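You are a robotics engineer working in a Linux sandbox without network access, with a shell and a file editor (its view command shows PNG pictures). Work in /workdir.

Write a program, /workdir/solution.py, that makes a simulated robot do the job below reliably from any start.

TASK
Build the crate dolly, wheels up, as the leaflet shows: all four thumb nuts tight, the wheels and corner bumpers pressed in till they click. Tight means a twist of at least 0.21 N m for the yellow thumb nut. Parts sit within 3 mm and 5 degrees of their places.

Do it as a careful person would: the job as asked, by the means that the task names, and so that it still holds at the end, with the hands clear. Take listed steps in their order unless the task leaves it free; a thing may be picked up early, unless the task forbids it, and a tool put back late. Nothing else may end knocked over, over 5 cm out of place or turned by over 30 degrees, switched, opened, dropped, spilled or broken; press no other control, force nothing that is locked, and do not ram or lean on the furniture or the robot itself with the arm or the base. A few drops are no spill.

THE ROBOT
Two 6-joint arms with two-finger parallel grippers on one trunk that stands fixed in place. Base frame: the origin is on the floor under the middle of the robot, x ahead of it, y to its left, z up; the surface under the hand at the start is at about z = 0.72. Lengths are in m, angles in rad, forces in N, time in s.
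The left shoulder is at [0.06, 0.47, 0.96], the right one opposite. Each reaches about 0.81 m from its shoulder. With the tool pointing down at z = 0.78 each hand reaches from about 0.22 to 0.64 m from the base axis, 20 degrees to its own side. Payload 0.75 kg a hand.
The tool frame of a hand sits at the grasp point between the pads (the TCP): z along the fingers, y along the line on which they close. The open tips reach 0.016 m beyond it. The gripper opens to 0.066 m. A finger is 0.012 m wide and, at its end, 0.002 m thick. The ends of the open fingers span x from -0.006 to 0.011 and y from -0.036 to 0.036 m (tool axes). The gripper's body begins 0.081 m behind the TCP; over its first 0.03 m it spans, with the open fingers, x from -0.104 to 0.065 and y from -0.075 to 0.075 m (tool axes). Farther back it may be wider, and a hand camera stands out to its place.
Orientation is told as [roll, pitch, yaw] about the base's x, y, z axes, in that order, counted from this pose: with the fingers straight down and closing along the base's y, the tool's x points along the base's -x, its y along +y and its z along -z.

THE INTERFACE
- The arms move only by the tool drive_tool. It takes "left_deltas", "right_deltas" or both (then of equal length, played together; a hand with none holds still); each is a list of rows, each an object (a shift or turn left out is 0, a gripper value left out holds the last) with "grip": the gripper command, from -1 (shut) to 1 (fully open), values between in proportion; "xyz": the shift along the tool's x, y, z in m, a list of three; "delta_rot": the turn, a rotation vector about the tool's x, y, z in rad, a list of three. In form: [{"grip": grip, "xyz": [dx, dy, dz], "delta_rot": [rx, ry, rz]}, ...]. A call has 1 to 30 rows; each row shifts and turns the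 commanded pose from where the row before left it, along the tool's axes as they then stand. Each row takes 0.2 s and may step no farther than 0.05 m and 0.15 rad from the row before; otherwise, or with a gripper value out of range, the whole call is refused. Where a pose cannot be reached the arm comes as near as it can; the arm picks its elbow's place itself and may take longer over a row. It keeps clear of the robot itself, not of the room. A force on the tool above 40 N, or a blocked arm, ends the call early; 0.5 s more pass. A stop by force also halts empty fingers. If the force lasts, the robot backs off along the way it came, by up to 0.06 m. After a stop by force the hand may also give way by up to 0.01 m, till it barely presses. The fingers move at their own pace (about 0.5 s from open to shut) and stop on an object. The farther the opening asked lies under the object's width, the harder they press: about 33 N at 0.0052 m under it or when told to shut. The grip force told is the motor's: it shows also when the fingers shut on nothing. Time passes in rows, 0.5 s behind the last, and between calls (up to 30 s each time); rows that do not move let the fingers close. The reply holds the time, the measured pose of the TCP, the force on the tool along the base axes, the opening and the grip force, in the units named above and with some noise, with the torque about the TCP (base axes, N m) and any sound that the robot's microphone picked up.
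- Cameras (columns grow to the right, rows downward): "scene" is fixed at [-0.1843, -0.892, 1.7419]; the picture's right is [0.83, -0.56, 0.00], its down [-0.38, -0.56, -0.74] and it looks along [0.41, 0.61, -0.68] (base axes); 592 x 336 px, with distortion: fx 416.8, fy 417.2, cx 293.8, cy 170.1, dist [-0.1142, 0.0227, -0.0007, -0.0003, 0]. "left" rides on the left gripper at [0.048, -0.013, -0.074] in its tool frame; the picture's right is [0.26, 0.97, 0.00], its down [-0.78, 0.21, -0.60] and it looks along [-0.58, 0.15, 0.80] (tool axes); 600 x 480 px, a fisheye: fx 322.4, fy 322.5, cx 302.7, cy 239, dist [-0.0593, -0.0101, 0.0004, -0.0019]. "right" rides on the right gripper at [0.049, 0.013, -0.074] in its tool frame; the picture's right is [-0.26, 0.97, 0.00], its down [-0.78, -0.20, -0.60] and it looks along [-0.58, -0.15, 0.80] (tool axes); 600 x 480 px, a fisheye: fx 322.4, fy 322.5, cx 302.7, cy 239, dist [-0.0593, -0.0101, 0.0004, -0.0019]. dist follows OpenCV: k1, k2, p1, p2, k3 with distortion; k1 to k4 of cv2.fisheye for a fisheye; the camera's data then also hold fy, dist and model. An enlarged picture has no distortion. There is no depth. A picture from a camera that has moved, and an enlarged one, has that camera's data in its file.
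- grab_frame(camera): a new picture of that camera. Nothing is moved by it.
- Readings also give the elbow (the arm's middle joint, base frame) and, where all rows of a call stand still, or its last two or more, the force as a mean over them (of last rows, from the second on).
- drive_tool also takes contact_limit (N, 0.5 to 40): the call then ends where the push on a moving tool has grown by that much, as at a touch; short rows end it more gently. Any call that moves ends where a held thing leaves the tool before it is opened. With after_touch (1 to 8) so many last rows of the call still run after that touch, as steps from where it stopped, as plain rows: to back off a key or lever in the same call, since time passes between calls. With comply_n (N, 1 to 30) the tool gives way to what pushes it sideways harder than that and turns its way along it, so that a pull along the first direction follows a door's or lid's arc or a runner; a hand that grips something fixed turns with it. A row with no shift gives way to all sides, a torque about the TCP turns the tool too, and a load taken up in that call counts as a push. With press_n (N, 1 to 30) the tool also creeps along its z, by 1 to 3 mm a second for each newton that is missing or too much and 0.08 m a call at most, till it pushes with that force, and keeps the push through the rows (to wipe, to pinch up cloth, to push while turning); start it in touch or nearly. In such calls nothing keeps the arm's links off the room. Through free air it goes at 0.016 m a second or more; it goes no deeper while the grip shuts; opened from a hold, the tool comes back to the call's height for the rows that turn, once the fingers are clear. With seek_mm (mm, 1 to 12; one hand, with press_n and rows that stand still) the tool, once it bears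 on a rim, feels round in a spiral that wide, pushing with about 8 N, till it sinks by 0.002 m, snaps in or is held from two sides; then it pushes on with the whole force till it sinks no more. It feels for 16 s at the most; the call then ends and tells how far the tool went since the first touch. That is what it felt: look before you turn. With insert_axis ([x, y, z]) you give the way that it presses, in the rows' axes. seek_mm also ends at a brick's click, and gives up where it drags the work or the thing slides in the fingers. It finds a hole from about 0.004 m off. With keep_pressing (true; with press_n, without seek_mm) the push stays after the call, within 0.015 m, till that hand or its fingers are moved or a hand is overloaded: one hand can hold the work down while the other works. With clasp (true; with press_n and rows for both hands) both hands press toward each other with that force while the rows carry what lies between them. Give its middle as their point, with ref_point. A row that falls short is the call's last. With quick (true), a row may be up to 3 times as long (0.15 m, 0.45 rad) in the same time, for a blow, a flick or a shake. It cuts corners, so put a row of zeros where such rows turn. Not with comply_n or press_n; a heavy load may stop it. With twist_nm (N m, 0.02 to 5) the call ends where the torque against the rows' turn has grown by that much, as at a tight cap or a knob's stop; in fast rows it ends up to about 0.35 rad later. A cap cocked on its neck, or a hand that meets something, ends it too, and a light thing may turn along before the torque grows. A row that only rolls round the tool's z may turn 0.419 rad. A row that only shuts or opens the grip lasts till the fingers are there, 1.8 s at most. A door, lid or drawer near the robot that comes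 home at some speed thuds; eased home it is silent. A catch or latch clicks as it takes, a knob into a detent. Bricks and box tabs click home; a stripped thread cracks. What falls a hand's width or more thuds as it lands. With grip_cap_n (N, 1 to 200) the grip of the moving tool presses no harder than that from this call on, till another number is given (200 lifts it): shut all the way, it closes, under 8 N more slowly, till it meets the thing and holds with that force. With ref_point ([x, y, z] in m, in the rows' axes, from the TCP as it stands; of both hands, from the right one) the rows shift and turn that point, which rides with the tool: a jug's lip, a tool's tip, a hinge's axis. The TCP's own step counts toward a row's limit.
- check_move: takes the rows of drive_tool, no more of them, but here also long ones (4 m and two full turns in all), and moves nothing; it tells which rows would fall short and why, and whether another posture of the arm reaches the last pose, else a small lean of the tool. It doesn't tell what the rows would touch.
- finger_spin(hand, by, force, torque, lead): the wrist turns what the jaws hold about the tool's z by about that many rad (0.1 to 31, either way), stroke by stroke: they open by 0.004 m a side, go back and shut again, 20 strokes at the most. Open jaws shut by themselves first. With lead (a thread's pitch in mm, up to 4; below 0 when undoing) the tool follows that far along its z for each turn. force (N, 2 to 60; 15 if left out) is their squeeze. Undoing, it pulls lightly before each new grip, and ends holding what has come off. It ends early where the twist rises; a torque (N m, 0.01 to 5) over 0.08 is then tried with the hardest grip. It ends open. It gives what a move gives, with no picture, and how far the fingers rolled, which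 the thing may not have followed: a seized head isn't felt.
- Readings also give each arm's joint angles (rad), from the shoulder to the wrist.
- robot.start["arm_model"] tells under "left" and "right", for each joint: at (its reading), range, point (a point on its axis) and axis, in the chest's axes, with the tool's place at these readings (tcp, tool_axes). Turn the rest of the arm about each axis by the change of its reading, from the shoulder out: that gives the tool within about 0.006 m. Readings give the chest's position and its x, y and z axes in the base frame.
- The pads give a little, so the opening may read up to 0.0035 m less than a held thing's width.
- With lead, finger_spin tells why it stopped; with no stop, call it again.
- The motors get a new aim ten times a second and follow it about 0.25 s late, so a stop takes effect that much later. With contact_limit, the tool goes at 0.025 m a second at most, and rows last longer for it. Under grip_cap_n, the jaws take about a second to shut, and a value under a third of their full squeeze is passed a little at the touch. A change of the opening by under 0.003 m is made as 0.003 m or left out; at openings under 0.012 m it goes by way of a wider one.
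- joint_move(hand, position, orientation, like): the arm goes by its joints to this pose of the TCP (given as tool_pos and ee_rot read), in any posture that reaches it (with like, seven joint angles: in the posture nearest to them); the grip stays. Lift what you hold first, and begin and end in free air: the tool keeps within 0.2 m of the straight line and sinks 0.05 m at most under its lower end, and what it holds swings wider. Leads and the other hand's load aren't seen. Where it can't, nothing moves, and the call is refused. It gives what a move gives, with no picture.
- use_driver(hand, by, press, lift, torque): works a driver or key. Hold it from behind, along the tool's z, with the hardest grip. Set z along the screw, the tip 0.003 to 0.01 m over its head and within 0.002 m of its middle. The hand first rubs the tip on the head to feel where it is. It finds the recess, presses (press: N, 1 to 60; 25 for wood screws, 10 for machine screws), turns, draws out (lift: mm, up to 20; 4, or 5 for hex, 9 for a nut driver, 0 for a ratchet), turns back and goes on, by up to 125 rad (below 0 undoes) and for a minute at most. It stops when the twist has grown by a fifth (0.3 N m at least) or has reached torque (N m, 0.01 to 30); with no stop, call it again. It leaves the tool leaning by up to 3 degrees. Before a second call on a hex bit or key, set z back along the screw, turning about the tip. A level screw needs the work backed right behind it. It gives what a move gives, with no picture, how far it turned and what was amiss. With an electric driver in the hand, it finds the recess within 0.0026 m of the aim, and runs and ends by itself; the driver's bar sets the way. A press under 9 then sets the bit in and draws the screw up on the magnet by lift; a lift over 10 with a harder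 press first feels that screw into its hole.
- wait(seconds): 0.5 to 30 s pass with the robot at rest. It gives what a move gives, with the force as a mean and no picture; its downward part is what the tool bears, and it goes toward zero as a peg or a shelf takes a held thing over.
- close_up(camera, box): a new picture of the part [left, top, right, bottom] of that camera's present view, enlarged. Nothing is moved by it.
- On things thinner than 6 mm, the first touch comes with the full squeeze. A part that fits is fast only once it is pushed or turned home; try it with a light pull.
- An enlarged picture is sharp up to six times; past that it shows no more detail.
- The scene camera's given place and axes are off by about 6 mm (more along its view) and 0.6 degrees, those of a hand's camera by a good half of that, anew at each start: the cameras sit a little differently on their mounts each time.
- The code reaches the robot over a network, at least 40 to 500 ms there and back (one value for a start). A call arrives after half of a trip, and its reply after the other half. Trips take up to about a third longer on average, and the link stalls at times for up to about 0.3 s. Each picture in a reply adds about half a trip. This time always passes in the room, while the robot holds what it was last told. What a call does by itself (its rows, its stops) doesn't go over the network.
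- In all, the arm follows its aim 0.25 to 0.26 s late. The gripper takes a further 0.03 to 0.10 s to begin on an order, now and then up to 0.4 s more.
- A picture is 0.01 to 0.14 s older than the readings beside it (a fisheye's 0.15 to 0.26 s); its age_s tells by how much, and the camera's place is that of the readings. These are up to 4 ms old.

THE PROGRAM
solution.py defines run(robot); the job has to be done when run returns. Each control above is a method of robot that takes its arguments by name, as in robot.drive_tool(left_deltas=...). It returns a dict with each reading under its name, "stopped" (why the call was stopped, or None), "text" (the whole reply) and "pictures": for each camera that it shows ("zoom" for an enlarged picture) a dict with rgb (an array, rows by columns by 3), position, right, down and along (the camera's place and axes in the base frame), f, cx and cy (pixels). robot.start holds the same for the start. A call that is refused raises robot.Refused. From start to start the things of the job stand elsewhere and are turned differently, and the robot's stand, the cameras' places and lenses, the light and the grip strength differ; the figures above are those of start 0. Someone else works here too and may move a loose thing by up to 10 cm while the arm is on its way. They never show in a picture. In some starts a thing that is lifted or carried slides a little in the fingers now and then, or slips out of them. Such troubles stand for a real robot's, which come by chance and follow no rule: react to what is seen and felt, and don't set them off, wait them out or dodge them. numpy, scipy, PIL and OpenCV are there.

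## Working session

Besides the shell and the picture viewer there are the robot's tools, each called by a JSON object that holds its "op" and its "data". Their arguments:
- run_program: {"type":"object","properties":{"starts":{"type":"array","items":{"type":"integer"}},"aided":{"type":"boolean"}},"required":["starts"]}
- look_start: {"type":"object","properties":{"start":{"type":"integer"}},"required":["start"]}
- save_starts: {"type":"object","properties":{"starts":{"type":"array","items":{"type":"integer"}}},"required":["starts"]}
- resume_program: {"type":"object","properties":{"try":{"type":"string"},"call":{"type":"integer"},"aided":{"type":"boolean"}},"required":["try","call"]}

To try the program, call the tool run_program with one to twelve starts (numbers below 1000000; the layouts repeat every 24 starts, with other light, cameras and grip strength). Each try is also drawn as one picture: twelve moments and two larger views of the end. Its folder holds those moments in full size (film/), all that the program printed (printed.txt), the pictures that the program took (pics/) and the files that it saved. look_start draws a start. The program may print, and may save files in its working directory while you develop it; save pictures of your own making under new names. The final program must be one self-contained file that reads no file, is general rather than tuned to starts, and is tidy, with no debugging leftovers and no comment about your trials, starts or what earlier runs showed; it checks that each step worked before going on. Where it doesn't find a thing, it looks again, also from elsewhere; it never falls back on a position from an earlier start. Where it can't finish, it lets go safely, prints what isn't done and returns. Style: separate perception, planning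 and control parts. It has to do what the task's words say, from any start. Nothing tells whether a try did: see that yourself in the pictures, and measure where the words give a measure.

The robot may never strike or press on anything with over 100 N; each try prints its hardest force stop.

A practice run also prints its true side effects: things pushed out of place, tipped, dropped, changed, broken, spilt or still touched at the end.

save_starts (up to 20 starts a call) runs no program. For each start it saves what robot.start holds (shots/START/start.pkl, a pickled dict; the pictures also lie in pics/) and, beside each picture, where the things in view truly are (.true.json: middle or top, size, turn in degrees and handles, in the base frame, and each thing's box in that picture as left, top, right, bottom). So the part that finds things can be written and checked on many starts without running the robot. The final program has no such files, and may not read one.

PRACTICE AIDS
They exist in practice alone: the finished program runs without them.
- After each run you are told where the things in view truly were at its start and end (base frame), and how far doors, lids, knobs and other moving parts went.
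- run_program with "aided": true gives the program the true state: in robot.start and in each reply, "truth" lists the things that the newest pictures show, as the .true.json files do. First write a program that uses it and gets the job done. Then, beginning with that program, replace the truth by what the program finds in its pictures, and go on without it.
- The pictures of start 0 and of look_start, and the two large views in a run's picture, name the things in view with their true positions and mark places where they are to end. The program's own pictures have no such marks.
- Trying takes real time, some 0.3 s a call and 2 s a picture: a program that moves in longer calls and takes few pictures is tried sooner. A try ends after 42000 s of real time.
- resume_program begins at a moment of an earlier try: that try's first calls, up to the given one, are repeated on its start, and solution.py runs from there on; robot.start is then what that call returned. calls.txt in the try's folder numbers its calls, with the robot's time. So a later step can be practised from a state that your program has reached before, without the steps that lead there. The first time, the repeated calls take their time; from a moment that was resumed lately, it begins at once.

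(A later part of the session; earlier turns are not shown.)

```bash
cd /workdir/src; cat p0_base.py p1_shape.py p2_kin.py p1b_kit.py
```

```text
import math

import cv2
import numpy as np
from scipy.spatial import ConvexHull
from scipy.spatial.transform import Rotation
from devlog import note, show  #D

MM = 0.001
DEG = math.pi / 180
EX, EY, EZ = np.eye(3)


# ======================================================================
# Rigid motions
# ======================================================================

def unit(v):
    v = np.asarray(v, float)
    return v / np.maximum(np.linalg.norm(v, axis=-1, keepdims=True), 1e-12)


def distance(a, b):
    return float(np.linalg.norm(np.subtract(a, b)))


def turn(vector):
    return cv2.Rodrigues(np.array(vector, float))[0]


def turn_vector(matrix):
    return Rotation.from_matrix(matrix[:3, :3]).as_rotvec()


def pose(position=(0, 0, 0), axes=None):
    out = np.eye(4)
    out[:3, 3] = position
    if axes is not None:
        out[:3, :3] = axes
    return out


def inverse(frame):
    return pose(-frame[:3, :3].T @ frame[:3, 3], frame[:3, :3].T)


def carry(frame, points):
    return np.asarray(points, float) @ frame[:3, :3].T + frame[:3, 3]


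def shifted(frame, shift):
    return pose(frame[:3, 3] + shift, frame[:3, :3])


def twisted(frame, twist, pivot=None):
    """The frame turned by twist[3:] about the pivot, then shifted by twist[:3]."""
    pivot = frame[:3, 3] if pivot is None else pivot
    spin = turn(twist[3:])
    return pose(pivot + spin @ (frame[:3, 3] - pivot) + twist[:3], spin @ frame[:3, :3])


def twist_between(start, end):
    return np.r_[end[:3, 3] - start[:3, 3], turn_vector(end[:3, :3] @ start[:3, :3].T)]


def angle_between(a, b):
    return math.atan2(np.linalg.norm(np.cross(a, b)), np.dot(a, b))


def turn_onto(a, b):
    """The least rotation that takes direction a to direction b."""
    return turn(unit(np.cross(a, b)) * angle_between(a, b))


def wrapped(angle, period=2 * math.pi):
    return (angle + period / 2) % period - period / 2


def ramp(value, low, high):
    return np.clip((value - low) / (high - low), 0, 1)
from p0_base import *
# ======================================================================
# Shapes: edges to match in pictures, and convex solids
# ======================================================================

COLOURS = (None, "blue", "light", "dark", "brass", "yellow", "red")
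MARK = 2


class Solid:
    """A convex body, as the planes that bound it."""

    def __init__(self, corners):
        corners = np.asarray(corners, float).reshape(-1, 3)
        self.corners, planes = corners, ConvexHull(corners).equations
        self.planes = planes[np.unique(planes.round(4), axis=0, return_index=True)[1]]
        self.centre = (corners.min(0) + corners.max(0)) / 2
        self.radius = np.linalg.norm(corners - self.centre, axis=1).max()

    def hides(self, eye, points, margin):
        """Which points lie behind the body, grown by the margin, as seen from the eye."""
        rays = points - eye
        along = np.clip(rays @ (self.centre - eye) / (rays * rays).sum(1), 0, 1)
        miss = eye + along[:, None] * rays - self.centre
        hidden = (miss * miss).sum(1) < (self.radius + max(margin, 0)) ** 2
        if hidden.any():
            height = self.planes[:, :3] @ eye + self.planes[:, 3] - margin
            slope = rays[hidden] @ self.planes[:, :3].T
            cross = -height / np.where(np.abs(slope) < 1e-12, 1e-12, slope)
            enter = np.where(slope <= -1e-12, cross, 0).max(1)
            leave = np.where(slope > -1e-12, cross, 1).min(1)
            hidden[hidden] = enter < np.minimum(leave, 1)
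        return hidden

    def distance(self, points):
        return (points @ self.planes[:, :3].T + self.planes[:, 3]).max(1)


class Shape:
    """Points on the edges of a thing, each with its direction and the two faces that meet there.

    Edges take the step, the colour and the weight that are set when they are added.
    """

    def __init__(self, colour=None, step=1.0 * MM, weight=1.0):
        self.colour, self.step, self.weight = colour, step, weight
        self.edges = np.zeros((0, 18))
        self.solids = []

    def counts(self, lengths):
        return np.maximum(1, np.round(lengths / self.step)).astype(int)

    def add_edges(self, start, end, face_a, face_b, sharp, outward=None):
        outward = unit(np.add(face_a, face_b)) if outward is None else outward
        start, end, face_a, face_b, outward = (
            np.reshape(v, (-1, 3)) for v in np.broadcast_arrays(start, end, face_a, face_b, outward))
        counts = self.counts(np.linalg.norm(end - start, axis=1))
        index = np.repeat(np.arange(len(counts)), counts)
        share = np.concatenate([(np.arange(n) + 0.5) / n for n in counts])[:, None]
        points = start[index] + share * (end - start)[index]
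        traits = np.tile([sharp, COLOURS.index(self.colour), self.weight], (len(index), 1))
        rows = np.c_[points, unit(end - start)[index], face_a[index], face_b[index], outward[index], traits]
        self.edges = np.vstack([self.edges, rows])

    def loft(self, rings, sharp_rings, sharp_sides=False, solid=True):
        """A body through closed rings that run anticlockwise about the way from first to last."""
        rings = np.asarray(rings, float)
        following = np.roll(rings, -1, axis=1)
        faces = unit(np.cross(following[:-1] + following[1:] - rings[:-1] - rings[1:],
                              rings[1:] - rings[:-1]))
        cap = unit(np.cross(rings[0], following[0]).sum(0))
        bands = [-cap, *faces, cap]
        for k, ring in enumerate(rings):
            self.add_edges(ring, following[k], bands[k], bands[k + 1], k in sharp_rings)
        self.add_edges(rings[:-1], rings[1:], np.roll(faces, 1, axis=1), faces, sharp_sides)
        if solid:
            self.solids.append(Solid(rings[:, ::max(1, rings.shape[1] // 16)]))

    def lathe(self, profile, sharp_rings, frame=np.eye(4), solid=True):
        """A round body about z, from (radius, height) pairs."""
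        self.loft([carry(frame, circle(r, z)) for r, z in profile], sharp_rings, solid=solid)

    def prism(self, outline, low, high, frame=np.eye(4), solid=True):
        rings = [carry(frame, [(x, y, z) for x, y in outline]) for z in (low, high)]
        self.loft(rings, (0, 1), sharp_sides=True, solid=solid)

    def box(self, low, high):
        outline = [low[:2], (high[0], low[1]), high[:2], (low[0], high[1])]
        self.prism(outline, low[2], high[2])

    def mark(self, radius, frame):
        """A circle on a face: the rim of a hole or the border of a colour."""
        ring = carry(frame, circle(radius, 0))
        self.add_edges(ring, np.roll(ring, -1, axis=0), frame[:3, 2], frame[:3, 2], MARK,
                       unit(ring - frame[:3, 3]))

    def outline(self, eye):
        """The edge points that face the eye: place, direction, outward side, colour within, weight."""
        sight = eye - self.edges[:, :3]
        a = (sight * self.edges[:, 6:9]).sum(1) > 0
        b = (sight * self.edges[:, 9:12]).sum(1) > 0
        shown = (a != b) | (a & (self.edges[:, 15] > 0))
        edges = self.edges[shown]
        colours = edges[:, 16] * ((a != b)[shown] | (edges[:, 15] == MARK))
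        return edges[:, :3], edges[:, 3:6], edges[:, 12:15], colours.astype(int), edges[:, 17]


def circle(radius, height, count=48):
    angles = np.arange(count) * 2 * math.pi / count
    return np.c_[radius * np.cos(angles), radius * np.sin(angles), np.full(count, height)]


def rounded_rectangle(half_x, half_y, radius, height):
    ring = []
    for k, (sx, sy) in enumerate(((1, 1), (-1, 1), (-1, -1), (1, -1))):
        for angle in (k + np.linspace(0, 1, 8)) * math.pi / 2:
            ring.append((sx * (half_x - radius) + radius * math.cos(angle),
                         sy * (half_y - radius) + radius * math.sin(angle), height))
    return np.array(ring)


class Body:
    """A shape at a pose; the margin grows it where it hides other things."""

    def __init__(self, shape, frame, margin=-0.3 * MM, weight=1.0):
        self.shape, self.frame, self.margin, self.weight = shape, frame, margin, weight

    def hides(self, eye, points):
        back = inverse(self.frame)
        eye, points = carry(back, eye), carry(back, points)
        hidden = np.zeros(len(points), bool)
        for solid in self.shape.solids:
            hidden |= solid.hides(eye, points, self.margin)
        return hidden

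    def distance(self, points):
        local = carry(inverse(self.frame), points)
        return np.min([solid.distance(local) for solid in self.shape.solids], axis=0)
from p0_base import *
# ======================================================================
# Kinematics of one arm
# ======================================================================

DOWN = np.diag([-1.0, 1.0, -1.0])


def about_y(angle):
    c, s = math.cos(angle), math.sin(angle)
    return np.array([[c, 0, s], [0, 1, 0], [-s, 0, c]])


def about_z(angle):
    c, s = math.cos(angle), math.sin(angle)
    return np.array([[c, -s, 0], [s, c, 0], [0, 0, 1]])


class Chain:
    """Waist, shoulder, elbow and a three-joint wrist."""

    UPPER, FORE, HAND, CRANK = 0.3059, 0.3000, 0.1997, 0.1974
    LOW = np.array([-3.0, -1.75, 0.25, -3.0, 0.2, -3.0])
    HIGH = np.array([3.0, 1.22, 3.0, 3.0, 2.17, 3.0])

    def __init__(self, shoulder):
        self.shoulder = np.array(shoulder, float)
        self.payload = 0.0

    def links(self, q):
        """The tool's pose, and a point on each joint's axis with that axis."""
        waist = about_z(q[0])
        fore = waist @ about_y(q[1] + q[2])
        rolled = fore @ about_z(q[3])
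        tool = rolled @ about_y(q[4]) @ about_z(q[5])
        elbow = self.shoulder + self.UPPER * (waist @ about_y(q[1] + self.CRANK))[:, 2]
        wrist = elbow + self.FORE * fore[:, 2]
        points = np.array([self.shoulder, self.shoulder, elbow, wrist, wrist, wrist])
        axes = np.array([EZ, waist[:, 1], waist[:, 1], fore[:, 2], rolled[:, 1], tool[:, 2]])
        return pose(wrist + self.HAND * tool[:, 2], tool), points, axes

    def forward(self, q):
        return self.links(q)[0]

    def jacobian(self, q):
        tool, points, axes = self.links(q)
        return np.vstack([np.cross(axes, tool[:3, 3] - points).T, axes.T])

    def loads(self, q):
        """Each joint's load from the weight of arm and payload, as a share of what it bears held out level."""
        tool, points, axes = self.links(q)
        hand = points[3] + 0.1 * tool[:3, 2]
        moments = np.zeros((6, 3))
        moments[1:5] = hand - points[1:5] + 1.2 * self.payload * (tool[:3, 3] - points[1:5])
        moments[1:3] += 0.8 * ((points[2] + points[3]) / 2 - points[1:3])
        moments[1] += 0.8 * 0.7 * (points[2] - points[1])
        return (np.cross(moments, -EZ) * axes).sum(1) / (1, 1.24, 0.52, 0.1, 0.1, 1)

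    def wrist(self, tools):
        return tools[..., :3, 3] - self.HAND * tools[..., :3, 2] - self.shoulder

    def stretch(self, tools):
        """How far the wrist is from the shoulder."""
        return np.linalg.norm(self.wrist(tools), axis=-1)

    def solve(self, tools):
        """The joint angles for a pose or an array of poses, elbow up; out of reach, those of the straight arm."""
        x, y, z = np.moveaxis(self.wrist(tools), -1, 0)
        bend = (x * x + y * y + z * z - self.UPPER ** 2 - self.FORE ** 2) / (2 * self.UPPER * self.FORE)
        bend = np.arccos(np.clip(bend, -1, 1))
        lift = np.arctan2(np.hypot(x, y), z) - np.arctan2(
            self.FORE * np.sin(bend), self.UPPER + self.FORE * np.cos(bend))
        waist = np.arctan2(y, x)
        c, s, cw, sw = np.cos(lift + bend), np.sin(lift + bend), np.cos(waist), np.sin(waist)
        fore = np.stack([cw * c, sw * c, -s, -sw, cw, 0 * c, cw * s, sw * s, c], -1)
        rest = fore.reshape(*np.shape(x), 3, 3) @ tools[..., :3, :3]
        return np.stack([waist, lift - self.CRANK, bend + self.CRANK,
                         np.arctan2(rest[..., 1, 2], rest[..., 0, 2]),
                         np.arccos(np.clip(rest[..., 2, 2], -1, 1)),
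                         np.arctan2(rest[..., 2, 1], -rest[..., 2, 0])], -1)

    def allows(self, q, margin=0.0):
        return np.all((q > self.LOW + margin) & (q < self.HIGH - margin), axis=-1)
from p0_base import *
from p1_shape import *
from p2_kin import *
# ======================================================================
# The kit and the hand: shapes and sizes
# ======================================================================

TABLE_TOP = 0.720
MAT_THICKNESS, DECK_THICKNESS, SLAB = 6 * MM, 16 * MM, 10 * MM
MAT_TOP = TABLE_TOP + MAT_THICKNESS
ROW, STUD, PIN = 66 * MM, 72 * MM, 135 * MM
PEG_X, PEG_Y = 112 * MM, 187 * MM
DECK_HALF = np.array([125, 200]) * MM
STUD_HEIGHT, PEG_HEIGHT = 26 * MM, 12.8 * MM
BRACE_THICKNESS, PLATE_THICKNESS = 8 * MM, 3 * MM
AXLE_HEIGHT, CHEEK_HEIGHT = 33.5 * MM, 42 * MM
WHEEL_RADIUS, AXLE_REACH = 25 * MM, 19 * MM
NUT_HEIGHT, BUMPER_HEIGHT = 16 * MM, 21 * MM
TIP = 15.7 * MM
TIP_MIDDLE = 5 * MM
FULL_WIDTH = 66 * MM
CORNERS = [(sx, sy) for sx in (1, -1) for sy in (1, -1)]
Z_TO_X = np.array([[0.0, 0, 1], [1, 0, 0], [0, 1, 0]])


def millimetres(values):
    return np.array(values, float) * MM


def deck_shape():
    """Origin in the middle of the face that carries the studs; y along the rows."""
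    shape = Shape("blue", step=1.5 * MM)
    shape.loft([rounded_rectangle(*(DECK_HALF - inset), 16 * MM - inset, z)
                for inset, z in ((0, -SLAB), (0, -0.8 * MM), (0.8 * MM, 0))], ())
    on_corner = (np.abs(shape.edges[:, :2]) > DECK_HALF - 16 * MM).all(1)
    shape.edges = shape.edges[on_corner | (shape.edges[:, 2] > -0.99 * SLAB)]
    for half in DECK_HALF - 16 * MM * np.eye(2):
        lips = Shape("blue", step=1.5 * MM)
        lips.box(np.r_[-half, -DECK_THICKNESS], np.r_[half, -SLAB])
        shape.edges = np.vstack([shape.edges, lips.edges[lips.edges[:, 2] < -1.01 * SLAB]])
        shape.solids += lips.solids
    shape.colour, shape.weight = None, 0.12
    for x in (-28, 0, 28):
        shape.box(millimetres((x - 0.6, -180, 0)), millimetres((x + 0.6, 180, 4)))
    shape.step, shape.weight = 0.7 * MM, 2.0
    for sx, sy in CORNERS:
        for x, y, radius, height, chamfer in ((ROW, STUD, 3.8 * MM, STUD_HEIGHT, 0.7 * MM),
                                              (ROW, PIN, 3.75 * MM, 12.4 * MM, 1.05 * MM),
                                              (PEG_X, PEG_Y, 5.7 * MM, PEG_HEIGHT, 1.2 * MM)):
            shape.lathe([(radius, 0), (radius, height - chamfer), (radius - chamfer, height)],
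                        (2,), pose((sx * x, sy * y, 0)))
    return shape


def fixtures_shape():
    """The blocks for the braces and the chocks for the wheels, from the middle of the mat's top."""
    shape = Shape("dark", weight=0.5)
    for middle, half, height in FIXTURES:
        shape.box(np.r_[middle - half, 0], np.r_[middle + half, height])
    return shape


def mat_shape():
    shape = fixtures_shape()
    shape.step, shape.weight = 2 * MM, 0.6
    shape.box(np.r_[-MAT_HALF, -MAT_THICKNESS], np.r_[MAT_HALF, 0])
    return shape


def brace_shape():
    """Origin in the middle of the underside; y along it."""
    shape = Shape()
    shape.box(millimetres((-19.9, -155, 0)), millimetres((19.9, 155, 8)))
    shape.edges[:, 17] += 1.5 * (np.abs(shape.edges[:, 1]) > 154.9 * MM)
    shape.colour, shape.weight = "dark", 3.0
    for y in (-PIN, -STUD, STUD, PIN):
        shape.mark(4.2 * MM, pose((0, y, BRACE_THICKNESS)))
    return shape


def fork_shape():
    """Origin under the hole between the cheeks; the tail points along -y."""
    shape = Shape()
    for y in (0, STUD - PIN):
        shape.mark(4.7 * MM, pose((0, y, PLATE_THICKNESS)))
    shape.colour = "brass"
    shape.box(millimetres((-16.3, -76.8, 0)), millimetres((16.3, 19.6, 3)))
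    half = millimetres([(19.6, 3), (13.2, 30.5), (11.8, 42), (6.2, 42), (4.2, 39.5), (4.2, 30.5)])
    for x in millimetres((-16.3, 13.5)):
        shape.prism([*half, *(half[::-1] * (-1, 1))], 0, 2.8 * MM, pose((x, 0, 0), Z_TO_X), solid=False)
        for piece in (half[1:], half[1:] * (-1, 1), [*half[:2], *(half[:2] * (-1, 1))]):
            shape.solids.append(Solid([(x + t, y, z) for y, z in piece for t in (0, 2.8 * MM)]))
    return shape


def nut_shape():
    """Origin in the middle of the underside."""
    shape = Shape("yellow")
    shape.lathe(millimetres([(8, 0), (8, 6)]), (0,))
    shape.lathe(millimetres([(14.7, 6), (14.7, 15.4), (14.2, 16)]), (0,))
    shape.colour = None
    shape.mark(4.4 * MM, pose((0, 0, NUT_HEIGHT)))
    shape.mark(4.4 * MM, pose(axes=DOWN))
    return shape


def wheel_shape():
    """Origin in the middle; z along the axle."""
    shape = Shape("dark")
    shoulder = [(21.9, 10.1), (23.45, 9.7), (24.6, 8.55), (25, 7)]
    shape.lathe(millimetres([(r, -z) for r, z in shoulder] + shoulder[::-1]), ())
    shape.colour, shape.weight = None, 0.4
    shape.lathe(millimetres([(8, -12.1), (8, 12.1)]), (0, 1))
    shape.weight = 1.0
    shape.lathe(millimetres([(3, -19), (3.9, -18.1), (3.9, 18.1), (3, 19)]), (0, 3))
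    shape.colour = "red"
    shape.mark(18 * MM, pose((0, 0, 10.1 * MM)))
    shape.mark(18 * MM, pose((0, 0, -10.1 * MM), DOWN))
    return shape


def bumper_shape():
    """Origin in the middle of the underside."""
    shape = Shape("dark")
    shape.lathe(millimetres([(15, 0), (18, 3), (18, 18), (15, 21)]), ())
    shape.weight = 0.5
    shape.mark(6.5 * MM, pose(axes=DOWN))
    return shape


def finger_shape(side):
    """In the tool's axes, with the jaws shut."""
    def section(back, front, inner, outer, z):
        ring = millimetres([(back, inner, z), (front, inner, z), (front, outer, z), (back, outer, z)])
        return ring if side > 0 else (ring * (1, -1, 1))[::-1]

    shape = Shape()
    knuckle = section(-18, 20.2, 4.8, 23.3, -35)
    shape.loft([knuckle, section(0.2, 10, -0.1, 1.8, 15.7)], ())
    shape.edges = shape.edges[shape.edges[:, 2] > -34.9 * MM]
    shape.solids.append(Solid([knuckle, section(-29, 24, 7, 34, -64)]))
    shape.solids.append(Solid([section(15, 22, 4.5, 27, -38), section(15, 29, 6, 34, -48),
                               section(15, 29, 7, 34, -64)]))
    return shape


MAT_HALF = np.array([172, 420]) * MM
DECK_HOME = pose((40 * MM, 0, DECK_THICKNESS))
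BLOCK_X, BLOCK_HALF, BLOCK_HEIGHT = -135 * MM, millimetres((23, 4.8)), 10 * MM
BLOCK_YS, BRACE_HOME = millimetres((-270, -70, 70, 270)), 172 * MM
CHOCKS = millimetres([(x, y) for x in (15, 105) for y in (-328, 328)])
FIXTURES = ([(np.array([BLOCK_X, y]), BLOCK_HALF, BLOCK_HEIGHT) for y in BLOCK_YS]
            + [(middle + (x, 0), millimetres((2.9, 11.8)), 4 * MM)
               for middle in CHOCKS for x in millimetres((-16.5, 16.5))])
SHAPES = {"deck": deck_shape(), "mat": mat_shape(), "fixtures": fixtures_shape(), "brace": brace_shape(),
          "fork": fork_shape(), "nut": nut_shape(), "wheel": wheel_shape(), "bumper": bumper_shape()}
MIDDLES = {kind: (shape.edges[:, :3].min(0) + shape.edges[:, :3].max(0)) / 2 for kind, shape in SHAPES.items()}
CORES = {"brace": millimetres([(0, y, 4) for y in range(-140, 141, 20)]),
         "fork": millimetres([(0, y, 1.5) for y in range(-65, 11, 15)] + [(x, 0, 17) for x in (-15, 15)]),
         "nut": millimetres([(0, 0, 11), *circle(9, 11, 6)]),
         "wheel": millimetres([(0, 0, 0), *circle(17, 0, 8)]),
         "bumper": millimetres([(0, 0, 10), *circle(11, 10, 6)])}
FINGERS = {side: finger_shape(side) for side in (1, -1)}


def finger_bodies(tool, width, margin):
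    return [Body(FINGERS[side], tool @ pose((0, side * width / 2, 0)), margin) for side in (1, -1)]
```

```bash
cd /workdir/src; cat p3_view.py p4_belief.py p4b_world.py
```

```text
from p0_base import *
from p1_shape import *
# ======================================================================
# Perception: pictures, and fitting shapes to their edges
# ======================================================================

COLOUR_TRUST = np.array([0, 0.9, 0.6, 0.7, 0.4, 0.8, 0.8])


def edge_strength(gradient):
    """0 for the grain of a picture, towards 1 for a plain edge."""
    square = np.maximum(gradient - 0.006, 0) ** 2
    return square / (square + 0.022 ** 2)


class View:
    """One picture with its lens and the pose of its camera."""

    BINS = 8

    def __init__(self, picture):
        self.rgb = np.asarray(picture["rgb"])
        self.height, self.width = self.rgb.shape[:2]
        self.model = picture.get("model") if picture.get("dist") is not None else None
        self.dist = picture.get("dist")
        self.focal = np.array([picture["f"], picture.get("fy", picture["f"])], float)
        self.centre = np.array([picture["cx"], picture["cy"]], float)
        axes = np.array([picture["right"], picture["down"], picture["along"]], float).T
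        self.frame = pose(picture["position"], Rotation.from_matrix(axes).as_matrix())
        self.blockers = []
        self.tone = cv2.GaussianBlur(np.log(self.rgb.astype(np.float32) + 20), (0, 0), 0.8)
        self._cache = {}

    @property
    def eye(self):
        return self.frame[:3, 3]

    def project(self, points):
        local = (np.asarray(points, float) - self.eye) @ self.frame[:3, :3]
        if self.model == "fisheye":
            off_axis = np.maximum(np.hypot(local[..., 0], local[..., 1]), 1e-9)
            angle = np.minimum(np.arctan2(off_axis, local[..., 2]), 1.5)
            flat = local[..., :2] * (self._fisheye(angle) / off_axis)[..., None]
        else:
            flat = local[..., :2] / np.maximum(local[..., 2:], 1e-4)
            if self.model:
                flat = self._radial(flat)
        return flat * self.focal + self.centre

    def _fisheye(self, angle):
        k1, k2, k3, k4 = self.dist
        square = angle * angle
        return angle * (1 + square * (k1 + square * (k2 + square * (k3 + square * k4))))

    def _radial(self, flat):
        k1, k2, p1, p2, k3 = self.dist
        x, y = flat[..., 0], flat[..., 1]
        square = np.minimum(x * x + y * y, 1.5)
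        gain = 1 + square * (k1 + square * (k2 + square * k3))
        return np.stack([x * gain + 2 * p1 * x * y + p2 * (square + 2 * x * x),
                         y * gain + 2 * p2 * x * y + p1 * (square + 2 * y * y)], -1)

    def contains(self, pixels, border=3):
        inside = ((pixels[..., 0] > border) & (pixels[..., 0] < self.width - 1 - border)
                  & (pixels[..., 1] > border) & (pixels[..., 1] < self.height - 1 - border))
        if self.model == "fisheye":
            inside &= np.linalg.norm(pixels - self.centre, axis=-1) < 0.49 * self.width
        return inside

    def sees(self, points, bodies=()):
        seen = self.contains(self.project(points))
        for body in (*self.blockers, *bodies):
            if seen.any():
                seen[seen] = ~body.hides(self.eye, points[seen])
        return seen

    def sample(self, image, pixels):
        """The image's values at a table of pixels."""
        return cv2.remap(image, np.asarray(pixels, np.float32), None, cv2.INTER_LINEAR,
                         borderMode=cv2.BORDER_REPLICATE)

    def cached(self, key, make):
        if key not in self._cache:
            self._cache[key] = make()
        return self._cache[key]

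    def chroma(self):
        """Yellowness and redness, with the light's colour cast taken out."""
        red, green, blue = cv2.split(self.tone)
        yellowness, redness = (red + green) / 2 - blue, red - green
        grey = (np.abs(yellowness) < 0.18) & (np.abs(redness) < 0.18) & (green > 4.5) & (self.rgb.max(2) < 250)
        if grey.sum() > 2000:
            yellowness -= np.median(yellowness[grey][::7])
            redness -= np.median(redness[grey][::7])
        return yellowness, redness

    def colour(self, name):
        """A picture that steps by about 1 between a thing of this colour and what is round it."""
        def make():
            if name in ("light", "dark"):
                return self.tone.mean(2) * (3.0 if name == "light" else -3.0)
            yellowness, redness = self.cached("chroma", self.chroma)
            if name == "blue":
                return ramp(-yellowness, 0.12, 0.38)
            if name == "red":
                return ramp(redness, 0.25, 0.5)
            if name == "yellow":
                return ramp(yellowness, 0.35, 0.65) * ramp(redness, 0.55, 0.4)
            return (ramp(yellowness, 0.07, 0.15) * ramp(yellowness, 0.65, 0.5) * ramp(redness, 0.2, 0.1)
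                    * ramp(self.tone[..., 1], 3.9, 4.2))
        return self.cached(name, make)

    def edge_maps(self, blur):
        """How near each pixel is to an edge, for each direction of its normal; coarser with more blur."""
        def sharp():
            dx = cv2.Sobel(self.tone, cv2.CV_32F, 1, 0, scale=1 / 8)
            dy = cv2.Sobel(self.tone, cv2.CV_32F, 0, 1, scale=1 / 8)
            xx, xy, yy = (cv2.transform(product, np.full((1, 3), 1 / 3)) for product in (dx * dx, dx * dy, dy * dy))
            spread = np.hypot(xx - yy, 2 * xy) + 1e-12
            size = np.sqrt(spread)
            strength = edge_strength(size) * (size > 0.75 * cv2.dilate(size, np.ones((3, 3), np.uint8)))
            cosine, sine = (xx - yy) / spread, 2 * xy / spread
            return [(255 * strength * np.clip(2 * math.cos(a) * cosine + 2 * math.sin(a) * sine - 1, 0, 1))
                    .astype(np.uint8) for a in np.arange(self.BINS) * 2 * math.pi / self.BINS]

        def make():
            step = max(1, blur // 4)
            box = np.ones((2 * (blur // 2) + 1,) * 2, np.uint8)
            maps = np.array([cv2.GaussianBlur(cv2.dilate(m, box)[::step, ::step], (0, 0), 0.6 * blur / step)
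                             for m in self.cached("edges", sharp)])
            maps[:, [0, -1], :] = maps[:, :, [0, -1]] = 0
            return maps
        return self.cached(("edges", blur), make)


class Outline:
    """The edge points of some bodies that a view shows, spread evenly over the picture."""

    def __init__(self, view, bodies, others=(), spacing=4.0):
        self.view = view
        pieces = []
        for body in bodies:
            points, tangents, outward, colours, weights = body.shape.outline(carry(inverse(body.frame), view.eye))
            axes = body.frame[:3, :3].T
            pieces.append((carry(body.frame, points), tangents @ axes, outward @ axes, colours, weights * body.weight))
        points, tangents, outward, colours, weights = (np.concatenate(piece) for piece in zip(*pieces))
        pixels = view.project(points)
        keep = view.contains(pixels) & (np.abs((tangents * unit(points - view.eye)).sum(1)) < 0.968)
        keep = np.flatnonzero(keep)
        keep = keep[view.sees(points[keep], (*bodies, *others))]
        keep = keep[np.unique((pixels[keep] // spacing).astype(int) @ (1, 4096), return_index=True)[1]]
        self.points, self.pixels, self.colours, self.weights = points[keep], pixels[keep], colours[keep], weights[keep]
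        along, out = (view.project(self.points + 0.1 * MM * way[keep]) - self.pixels for way in (tangents, outward))
        normals = unit(along)[:, ::-1] * (1, -1)
        self.normals = normals * np.where((normals * out).sum(1) < 0, -1, 1)[:, None]

    def __len__(self):
        return len(self.points)

    def thin_out(self, count, random):
        """Keep so many points, the weighty ones rather, which then all count the same."""
        chances = np.cumsum(self.weights)
        keep = np.searchsorted(chances, (np.arange(count) + random.random()) / count * chances[-1])
        keep, repeats = np.unique(keep, return_counts=True)
        self.points, self.pixels, self.normals = self.points[keep], self.pixels[keep], self.normals[keep]
        self.colours, self.weights = self.colours[keep], repeats / count

    def flow(self, pivot):
        """Pixels moved by each point per unit of twist about the pivot: (points, 2, 6)."""
        step = 0.05 * MM
        shift = np.stack([self.view.project(self.points + step * axis) - self.pixels for axis in np.eye(3)], -1) / step
        return np.concatenate([shift, np.cross((self.points - pivot)[:, None, :], shift)], -1)

    def colour_steps(self, pixels, gap):
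        """For a row of pixels for each point: how well the colours to both sides suit its edge."""
        factors = np.ones(pixels.shape[:2], np.float32)
        for index in np.unique(self.colours[self.colours > 0]):
            own = self.colours == index
            image, side = self.view.colour(COLOURS[index]), gap * self.normals[own, None, :]
            step = self.view.sample(image, pixels[own] - side) - self.view.sample(image, pixels[own] + side)
            factors[own] = 1 - COLOUR_TRUST[index] * ramp(step, 0.6, 0.1)
        return factors

    def scores(self, shifts, blur):
        """How well the outline lies on edges, for each column of a table of shifts of its points."""
        maps, step = self.view.edge_maps(blur), max(1, blur // 4)
        pixels = self.pixels[:, None, :].astype(np.float32) + shifts
        columns = np.clip(pixels[..., 0] / step + 0.5, 0, maps.shape[2] - 1).astype(np.int32)
        rows = np.clip(pixels[..., 1] / step + 0.5, 0, maps.shape[1] - 1).astype(np.int32)
        bins = np.round(np.arctan2(self.normals[:, 1], self.normals[:, 0]) / math.pi * View.BINS).astype(int)
        near = maps[bins[:, None] % View.BINS, rows, columns] * self.colour_steps(pixels, 1.5 + 0.7 * blur)
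        return self.weights @ near / (255 * self.weights.sum())

    def edges_found(self, reach):
        """Offsets and strengths of the picture's edges along each point's normal."""
        steps = np.arange(-reach - 2, reach + 3, dtype=float)
        across = self.pixels[:, None, :] + steps[None, :, None] * self.normals[:, None, :]
        along = self.normals[:, None, ::-1] * (1, -1)
        left, middle, right = (self.view.sample(self.view.tone, across + k * along) for k in (-1.3, 0, 1.3))
        profile = (left + middle + right) / 3
        normal = np.sqrt(((profile[:, 2:] - profile[:, :-2]) ** 2).mean(2)) / 2
        sideways = np.sqrt(((right - left) ** 2).mean(2))[:, 2:-2] / 2.6
        before, here, after = normal[:, :-2], normal[:, 1:-1], normal[:, 2:]
        peak = (here >= before) & (here > after) & (sideways < 0.6 * here)
        offsets = steps[2:-2] + 0.5 * (before - after) / np.minimum(before - 2 * here + after, -1e-9)
        strengths = edge_strength(here) * self.colour_steps(across[:, 2:-2], 2.5)
        return np.where(peak, offsets, 0), np.where(peak, strengths, 0)


class Fit:
    """A fitted twist about a pivot, the share of the outline that bears it out, and what the edges tell."""

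    def __init__(self, pivot, twist):
        self.pivot, self.twist = pivot, twist
        self.support, self.count = 0.0, 0
        self.information, self.evidence = np.zeros((6, 6)), np.zeros(6)

    @property
    def motion(self):
        return twisted(np.eye(4), self.twist, self.pivot)


def moved_bodies(bodies, motion):
    return [Body(b.shape, motion @ b.frame, b.margin, b.weight) for b in bodies]


def search_motion(view, bodies, others, pivot, spread, keep=3):
    """Twists that bring the outlines roughly onto edges, best first: a shrinking random search."""
    random = np.random.default_rng(0)
    outline = Outline(view, bodies, others, spacing=5.0)
    if len(outline) < 5:
        return [np.zeros(6)]
    outline.thin_out(240, random)
    flow = (outline.flow(pivot) @ spread).astype(np.float32)
    gains, modes = np.linalg.eigh(np.einsum("n,nij,nik->jk", outline.weights, flow, flow))
    gains = np.sqrt(np.maximum(gains, 1e-9))

    def score(trials, blur):
        shifts = (flow @ trials.T.astype(np.float32)).transpose(0, 2, 1)
        return outline.scores(shifts, blur) - 0.004 * (trials * trials).sum(1)

    def distinct(trials, scores, apart, count):
        scaled, chosen = trials @ modes * gains, []
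        while len(chosen) < count and scores.max() > -np.inf:
            chosen.append(scores.argmax())
            scores[np.linalg.norm(scaled - scaled[chosen[-1]], axis=1) < apart] = -np.inf
        return trials[chosen]

    blurs = [b for b in (16, 8, 4) if b < 0.8 * gains.max()] + [2]
    trials = np.vstack([np.zeros(6), 1.2 * random.standard_normal((600 * len(blurs), 6))])
    for blur in blurs:
        trials = distinct(trials, score(trials, blur), blur, 12)
        for size in (1.0, 0.7, 0.4):
            steps = random.standard_normal((len(trials), 32, 6)) * np.minimum(size * blur / gains, 0.6)
            steps[:, 0] = 0
            near = trials[:, None] + steps @ modes.T
            best = score(near.reshape(-1, 6), blur).reshape(len(trials), -1).argmax(1)
            trials = near[np.arange(len(trials)), best]
    return list(distinct(trials, score(trials, 2), 3, keep) @ spread.T)


def refine_motion(view, bodies, others, pivot, spread, twist, widths=(4.0, 2.0, 1.0)):
    """Least squares on the nearest edges, with the spread as the prior."""
    prior = np.linalg.inv(spread @ spread.T)
    fit = Fit(pivot, twist)
    for width in widths:
        outline = Outline(view, moved_bodies(bodies, fit.motion), others)
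        if len(outline) < 5:
            return Fit(pivot, twist)
        rates = np.einsum("ni,nij->nj", outline.normals, outline.flow(pivot + fit.twist[:3]))
        offsets, strengths = outline.edges_found(int(2.5 * width) + 1)
        rows, step = np.arange(len(rates)), np.zeros(6)
        for scale in np.geomspace(width, max(0.5 * width, 0.7), 5):
            misses = offsets - (rates @ step)[:, None]
            weights = strengths / (1 + (misses / (1.5 * scale)) ** 2) ** 2
            best = weights.argmax(1)
            weight, miss = weights[rows, best] * outline.weights, misses[rows, best]
            weighted = rates * weight[:, None] / (1.5 * scale) ** 2
            fit.information = weighted.T @ rates
            step = step + np.linalg.solve(prior + fit.information, weighted.T @ miss - prior @ (fit.twist + step))
        fit.twist = np.r_[fit.twist[:3] + step[:3], turn_vector(turn(step[3:]) @ turn(fit.twist[3:]))]
        fit.evidence = (prior + fit.information) @ fit.twist
        fit.support, fit.count = float(weight.sum() / outline.weights.sum()), len(weight)
    return fit


def fit_bodies(view, bodies, pivot, spread, others=(), search=True):
    """The rigid motion of the bodies that lays their outlines on the edges in the view."""
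    spread = np.diag(spread) if np.ndim(spread) == 1 else spread
    starts = [np.zeros(6), *(search_motion(view, bodies, others, pivot, spread) if search else [])]
    fits = [refine_motion(view, bodies, others, pivot, spread, twist) for twist in starts]
    return max(fits, key=lambda fit: fit.support - 0.004 * np.square(np.linalg.solve(spread, fit.twist)).sum())
from p0_base import *
from p2_kin import *
from p1b_kit import *
from p3_view import *
# ======================================================================
# Perception: where the hands, the mat and the deck truly are
# ======================================================================

class Belief:
    """A Kalman filter over the errors of both arms' readings and the poses of the mat and deck.

    An arm's error is an offset of each joint, a give in proportion to its load,
    and a small rest that is forgotten as the joint moves on.
    """

    OFFSET = np.array([15, 15, 25, 25, 30, 25]) * 1e-3
    GIVE = np.array([0, 15, 15, 15, 15, 0]) * 1e-3
    REST = np.array([1.5, 1.5, 2, 2.5, 2.5, 2.5]) * 1e-3
    MEMORY = 0.4
    NUDGE = np.array([0.5, 0.5, 0.1, 0.3, 0.5, 2]) * 1e-3
    BLUR = np.array([0.15, 0.15, 0.15, 0.6, 0.6, 0.6]) * 1e-3

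    def __init__(self, chains):
        self.chains = chains
        self.slots = {"left": slice(0, 18), "right": slice(18, 36), "mat": slice(36, 42), "deck": slice(42, 48)}
        self.errors = {side: np.zeros((3, 6)) for side in chains}
        self.angles = {}
        self.frames = {}
        self.covariance = np.diag(np.r_[np.tile(np.r_[self.OFFSET, self.GIVE, self.REST], 2), np.zeros(12)] ** 2)

    def weights(self, side, q):
        return np.array([np.ones(6), self.chains[side].loads(q), np.ones(6)])

    def error(self, side, q):
        return (self.errors[side] * self.weights(side, q)).sum(0)

    def true_tool(self, side, q):
        return self.chains[side].forward(q + self.error(side, q))

    def reading_for(self, side, tool):
        """The joint readings at which the tool truly has this pose."""
        q = self.chains[side].solve(tool)
        return q - self.error(side, q)

    def follow(self, side, q):
        """Forget the rest of the error as far as the arm has moved."""
        kept = np.exp(-np.linalg.norm(q - self.angles.get(side, q)) / self.MEMORY)
        self.angles[side] = q
        rest = np.arange(48)[self.slots[side]][12:]
        self.errors[side][2] *= kept
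        self.covariance[rest] *= kept
        self.covariance[:, rest] *= kept
        self.covariance[rest, rest] += (1 - kept ** 2) * self.REST ** 2

    def place(self, name, frame, spread):
        slot = self.slots[name]
        self.frames[name] = frame
        self.covariance[slot] = self.covariance[:, slot] = 0
        self.loosen(name, spread)

    def loosen(self, name, spread):
        slot = self.slots[name]
        self.covariance[slot, slot] += np.diag(np.square(spread))

    def tie(self, name, leader, shares):
        """Make a thing's pose as unsure as that of another, and wrong in the same way."""
        own, other = self.slots[name], self.slots[leader]
        common = np.diag(shares) @ self.covariance[other, other]
        self.covariance[own, own] += common
        self.covariance[own, other] = self.covariance[other, own] = common

    def rates(self, side, name, pivot):
        """How the thing seems to move about the pivot, to the hand's camera, with each unknown."""
        q = self.angles[side]
        _, points, axes = self.chains[side].links(q)
        joints = np.vstack([np.cross(axes, pivot - points).T, axes.T])
        rates = np.zeros((6, 48))
        rates[:, self.slots[side]] = -np.hstack([joints * w for w in self.weights(side, q)])
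        if name:
            own = np.eye(6)
            own[:3, 3:] = np.cross(np.eye(3), pivot - self.frames[name][:3, 3]).T
            rates[:, self.slots[name]] = own
        return rates

    def doubted(self, side, name, doubt):
        """The covariance, widened for an arm that has jumped or a deck that has been nudged."""
        extra = np.zeros(48)
        extra[self.slots[side]][12:] = self.REST
        extra[self.slots["deck"]] = self.NUDGE * (name == "deck")
        return self.covariance + np.diag(np.square(doubt * extra))

    def spread(self, side, name, pivot, doubt=0):
        rates = self.rates(side, name, pivot)
        return rates @ self.doubted(side, name, doubt) @ rates.T + np.diag(self.BLUR ** 2)

    def learn(self, side, name, fit):
        """Take in what a fit tells, with as much doubt as its surprise calls for."""
        def likelihood(doubt):
            prior = self.spread(side, name, fit.pivot, doubt)
            mix = np.eye(6) + fit.information @ prior
            return fit.evidence @ prior @ np.linalg.solve(mix, fit.evidence) - np.linalg.slogdet(mix)[1]

        doubt = max((0, 1, 2, 4, 8), key=lambda d: likelihood(d) - 3 * math.log2(1 + d))
        rates = self.rates(side, name, fit.pivot)
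        mix = np.eye(6) + fit.information @ self.spread(side, name, fit.pivot, doubt)
        self.covariance = self.doubted(side, name, doubt)
        gain = self.covariance @ rates.T @ np.linalg.inv(mix)
        step = gain @ fit.evidence
        self.covariance -= gain @ fit.information @ rates @ self.covariance
        self.covariance = (self.covariance + self.covariance.T) / 2
        for key in self.errors:
            self.errors[key] += step[self.slots[key]].reshape(3, 6)
        for key in self.frames:
            self.frames[key] = twisted(self.frames[key], step[self.slots[key]])
        return doubt
from p0_base import *
from p1b_kit import *
# ======================================================================
# The state of the job: parts, seats, and what carries them
# ======================================================================

KINDS = ("brace", "fork", "nut", "wheel", "bumper")
UNFASTENED = {"brace": 0.0, "fork": 0.0, "nut": 7.5 * MM, "wheel": 1 * MM, "bumper": 1 * MM}
COUNTS = {"brace": 2, "fork": 4, "nut": 4, "wheel": 4, "bumper": 4}


class Part:
    """A part at a pose on the mat or the deck, or in a hand."""

    def __init__(self, kind, carrier, local, score=0.0):
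        self.kind, self.carrier, self.local, self.score = kind, carrier, local, score
        self.seat, self.width, self.regrips = None, 0.0, 0


class Seat:
    """A place on the deck for a part; a nut or a wheel goes onto the fork of its host seat."""

    def __init__(self, kind, name, local, host=None):
        self.kind, self.name, self.local, self.host = kind, name, local, host
        self.part, self.done, self.leeway = None, False, 0.0
        self.is_handle = kind == "bumper" and local[0, 3] < 0

    def misfit(self, local):
        """How far a part at this pose on the deck is from the seat: sideways, upwards, and in angle."""
        shift, axes = local[:3, 3] - self.local[:3, 3], self.local[:3, :3].T @ local[:3, :3]
        lean, yaw = math.acos(min(1, abs(axes[2, 2]) if self.kind == "wheel" else axes[2, 2])), math.atan2(axes[1, 0], axes[0, 0])
        yaw = {"brace": wrapped(yaw, math.pi), "fork": yaw}.get(self.kind, 0)
        return math.hypot(*shift[:2]), shift[2], math.hypot(lean, yaw)

    def holds(self, local):
        """Whether a part at this pose is on the seat, if not yet fastened."""
        aside, rise, angle = self.misfit(local)
        return aside < 3 * MM and -3 * MM < rise < UNFASTENED[self.kind] + 2.5 * MM and angle < 0.12


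def make_seats():
    rows = {1: "far", -1: "near"}
    seats = [Seat("brace", rows[sx], pose((sx * ROW, 0, 0))) for sx in rows]
    for sx, sy in CORNERS:
        name = rows[sx] + (" left" if sy > 0 else " right")
        fork = Seat("fork", name, pose((sx * ROW, sy * PIN, BRACE_THICKNESS), about_z((1 - sy) * math.pi / 2)))
        seats += [fork,
                  Seat("nut", name, pose((sx * ROW, sy * STUD, BRACE_THICKNESS + PLATE_THICKNESS)), fork),
                  Seat("wheel", name, fork.local @ pose((0, 0, AXLE_HEIGHT), Z_TO_X), fork),
                  Seat("bumper", name, pose((sx * PEG_X, sy * PEG_Y, 0)))]
    return seats


class World:
    def __init__(self, belief):
        self.belief = belief
        self.parts = []
        self.seats = make_seats()
        self.last_seen = {}
        self.deck_found = True

    @property
    def mat(self):
        return self.belief.frames["mat"]

    @property
    def deck(self):
        return self.belief.frames["deck"]

    def carrier_frame(self, carrier):
        if carrier in self.belief.frames:
            return self.belief.frames[carrier]
        return self.belief.true_tool(carrier, self.belief.angles[carrier])

    def frame(self, part):
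        return self.carrier_frame(part.carrier) @ part.local

    def put(self, part, frame, carrier=None):
        part.carrier = carrier or ("deck" if self.over_deck(frame[:3, 3]) else "mat")
        part.local = inverse(self.carrier_frame(part.carrier)) @ frame

    def forget(self, part):
        self.unseat(part)
        self.parts.remove(part)
        self.last_seen[part.kind] = self.frame(part)[:3, 3]

    def seat(self, part, seat, rise=0.0):
        part.carrier, part.local = "deck", shifted(seat.local, rise * EZ)
        part.seat, seat.part, seat.done = seat, part, seat.kind in ("brace", "fork")

    def unseat(self, part):
        if part.seat:
            part.seat.part, part.seat.done, part.seat = None, False, None

    def missing(self, kind):
        return COUNTS[kind] - sum(part.kind == kind for part in self.parts)

    def loose(self, kind=None):
        return [p for p in self.parts if not p.seat and p.carrier in ("mat", "deck") and kind in (None, p.kind)]

    def stages(self):
        """The open seats in the leaflet's order; last come the near pegs, by which the deck is moved."""
        stages = [[seat for seat in self.seats if (seat.kind, seat.is_handle, seat.done) == (kind, last, False)]
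                  for kind in KINDS for last in (False, True)]
        return [seats for seats in stages if seats]

    def held(self):
        return [part for part in self.parts if part.carrier not in ("mat", "deck")]

    def over_deck(self, points):
        local = carry(inverse(self.deck), points)
        return (np.abs(local[..., :2]) < DECK_HALF).all(-1)

    def over_mat(self, points, margin=0.0):
        return (np.abs(carry(inverse(self.mat), points)[..., :2]) < MAT_HALF + margin).all(-1)

    def ground(self, points):
        """The height of the table, the mat or the deck under these points."""
        flat = np.asarray(points)[..., :2]
        deck, mat = (frame[2, 3] - (flat - frame[:2, 3]) @ frame[:2, 2] / frame[2, 2] for frame in (self.deck, self.mat))
        level = np.concatenate([flat, mat[..., None]], -1)
        return np.where(self.over_deck(level), deck, mat - MAT_THICKNESS * ~self.over_mat(level))

    def body(self, thing, margin=-0.3 * MM, weight=1.0):
        if thing in ("mat", "deck"):
            return Body(SHAPES[thing], self.belief.frames[thing], margin, weight)
        return Body(SHAPES[thing.kind], self.frame(thing), margin, weight)

    def bodies(self, margin=0.0, without=()):
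        return [self.body(thing, margin) for thing in ("deck", *self.parts) if thing not in without]
```

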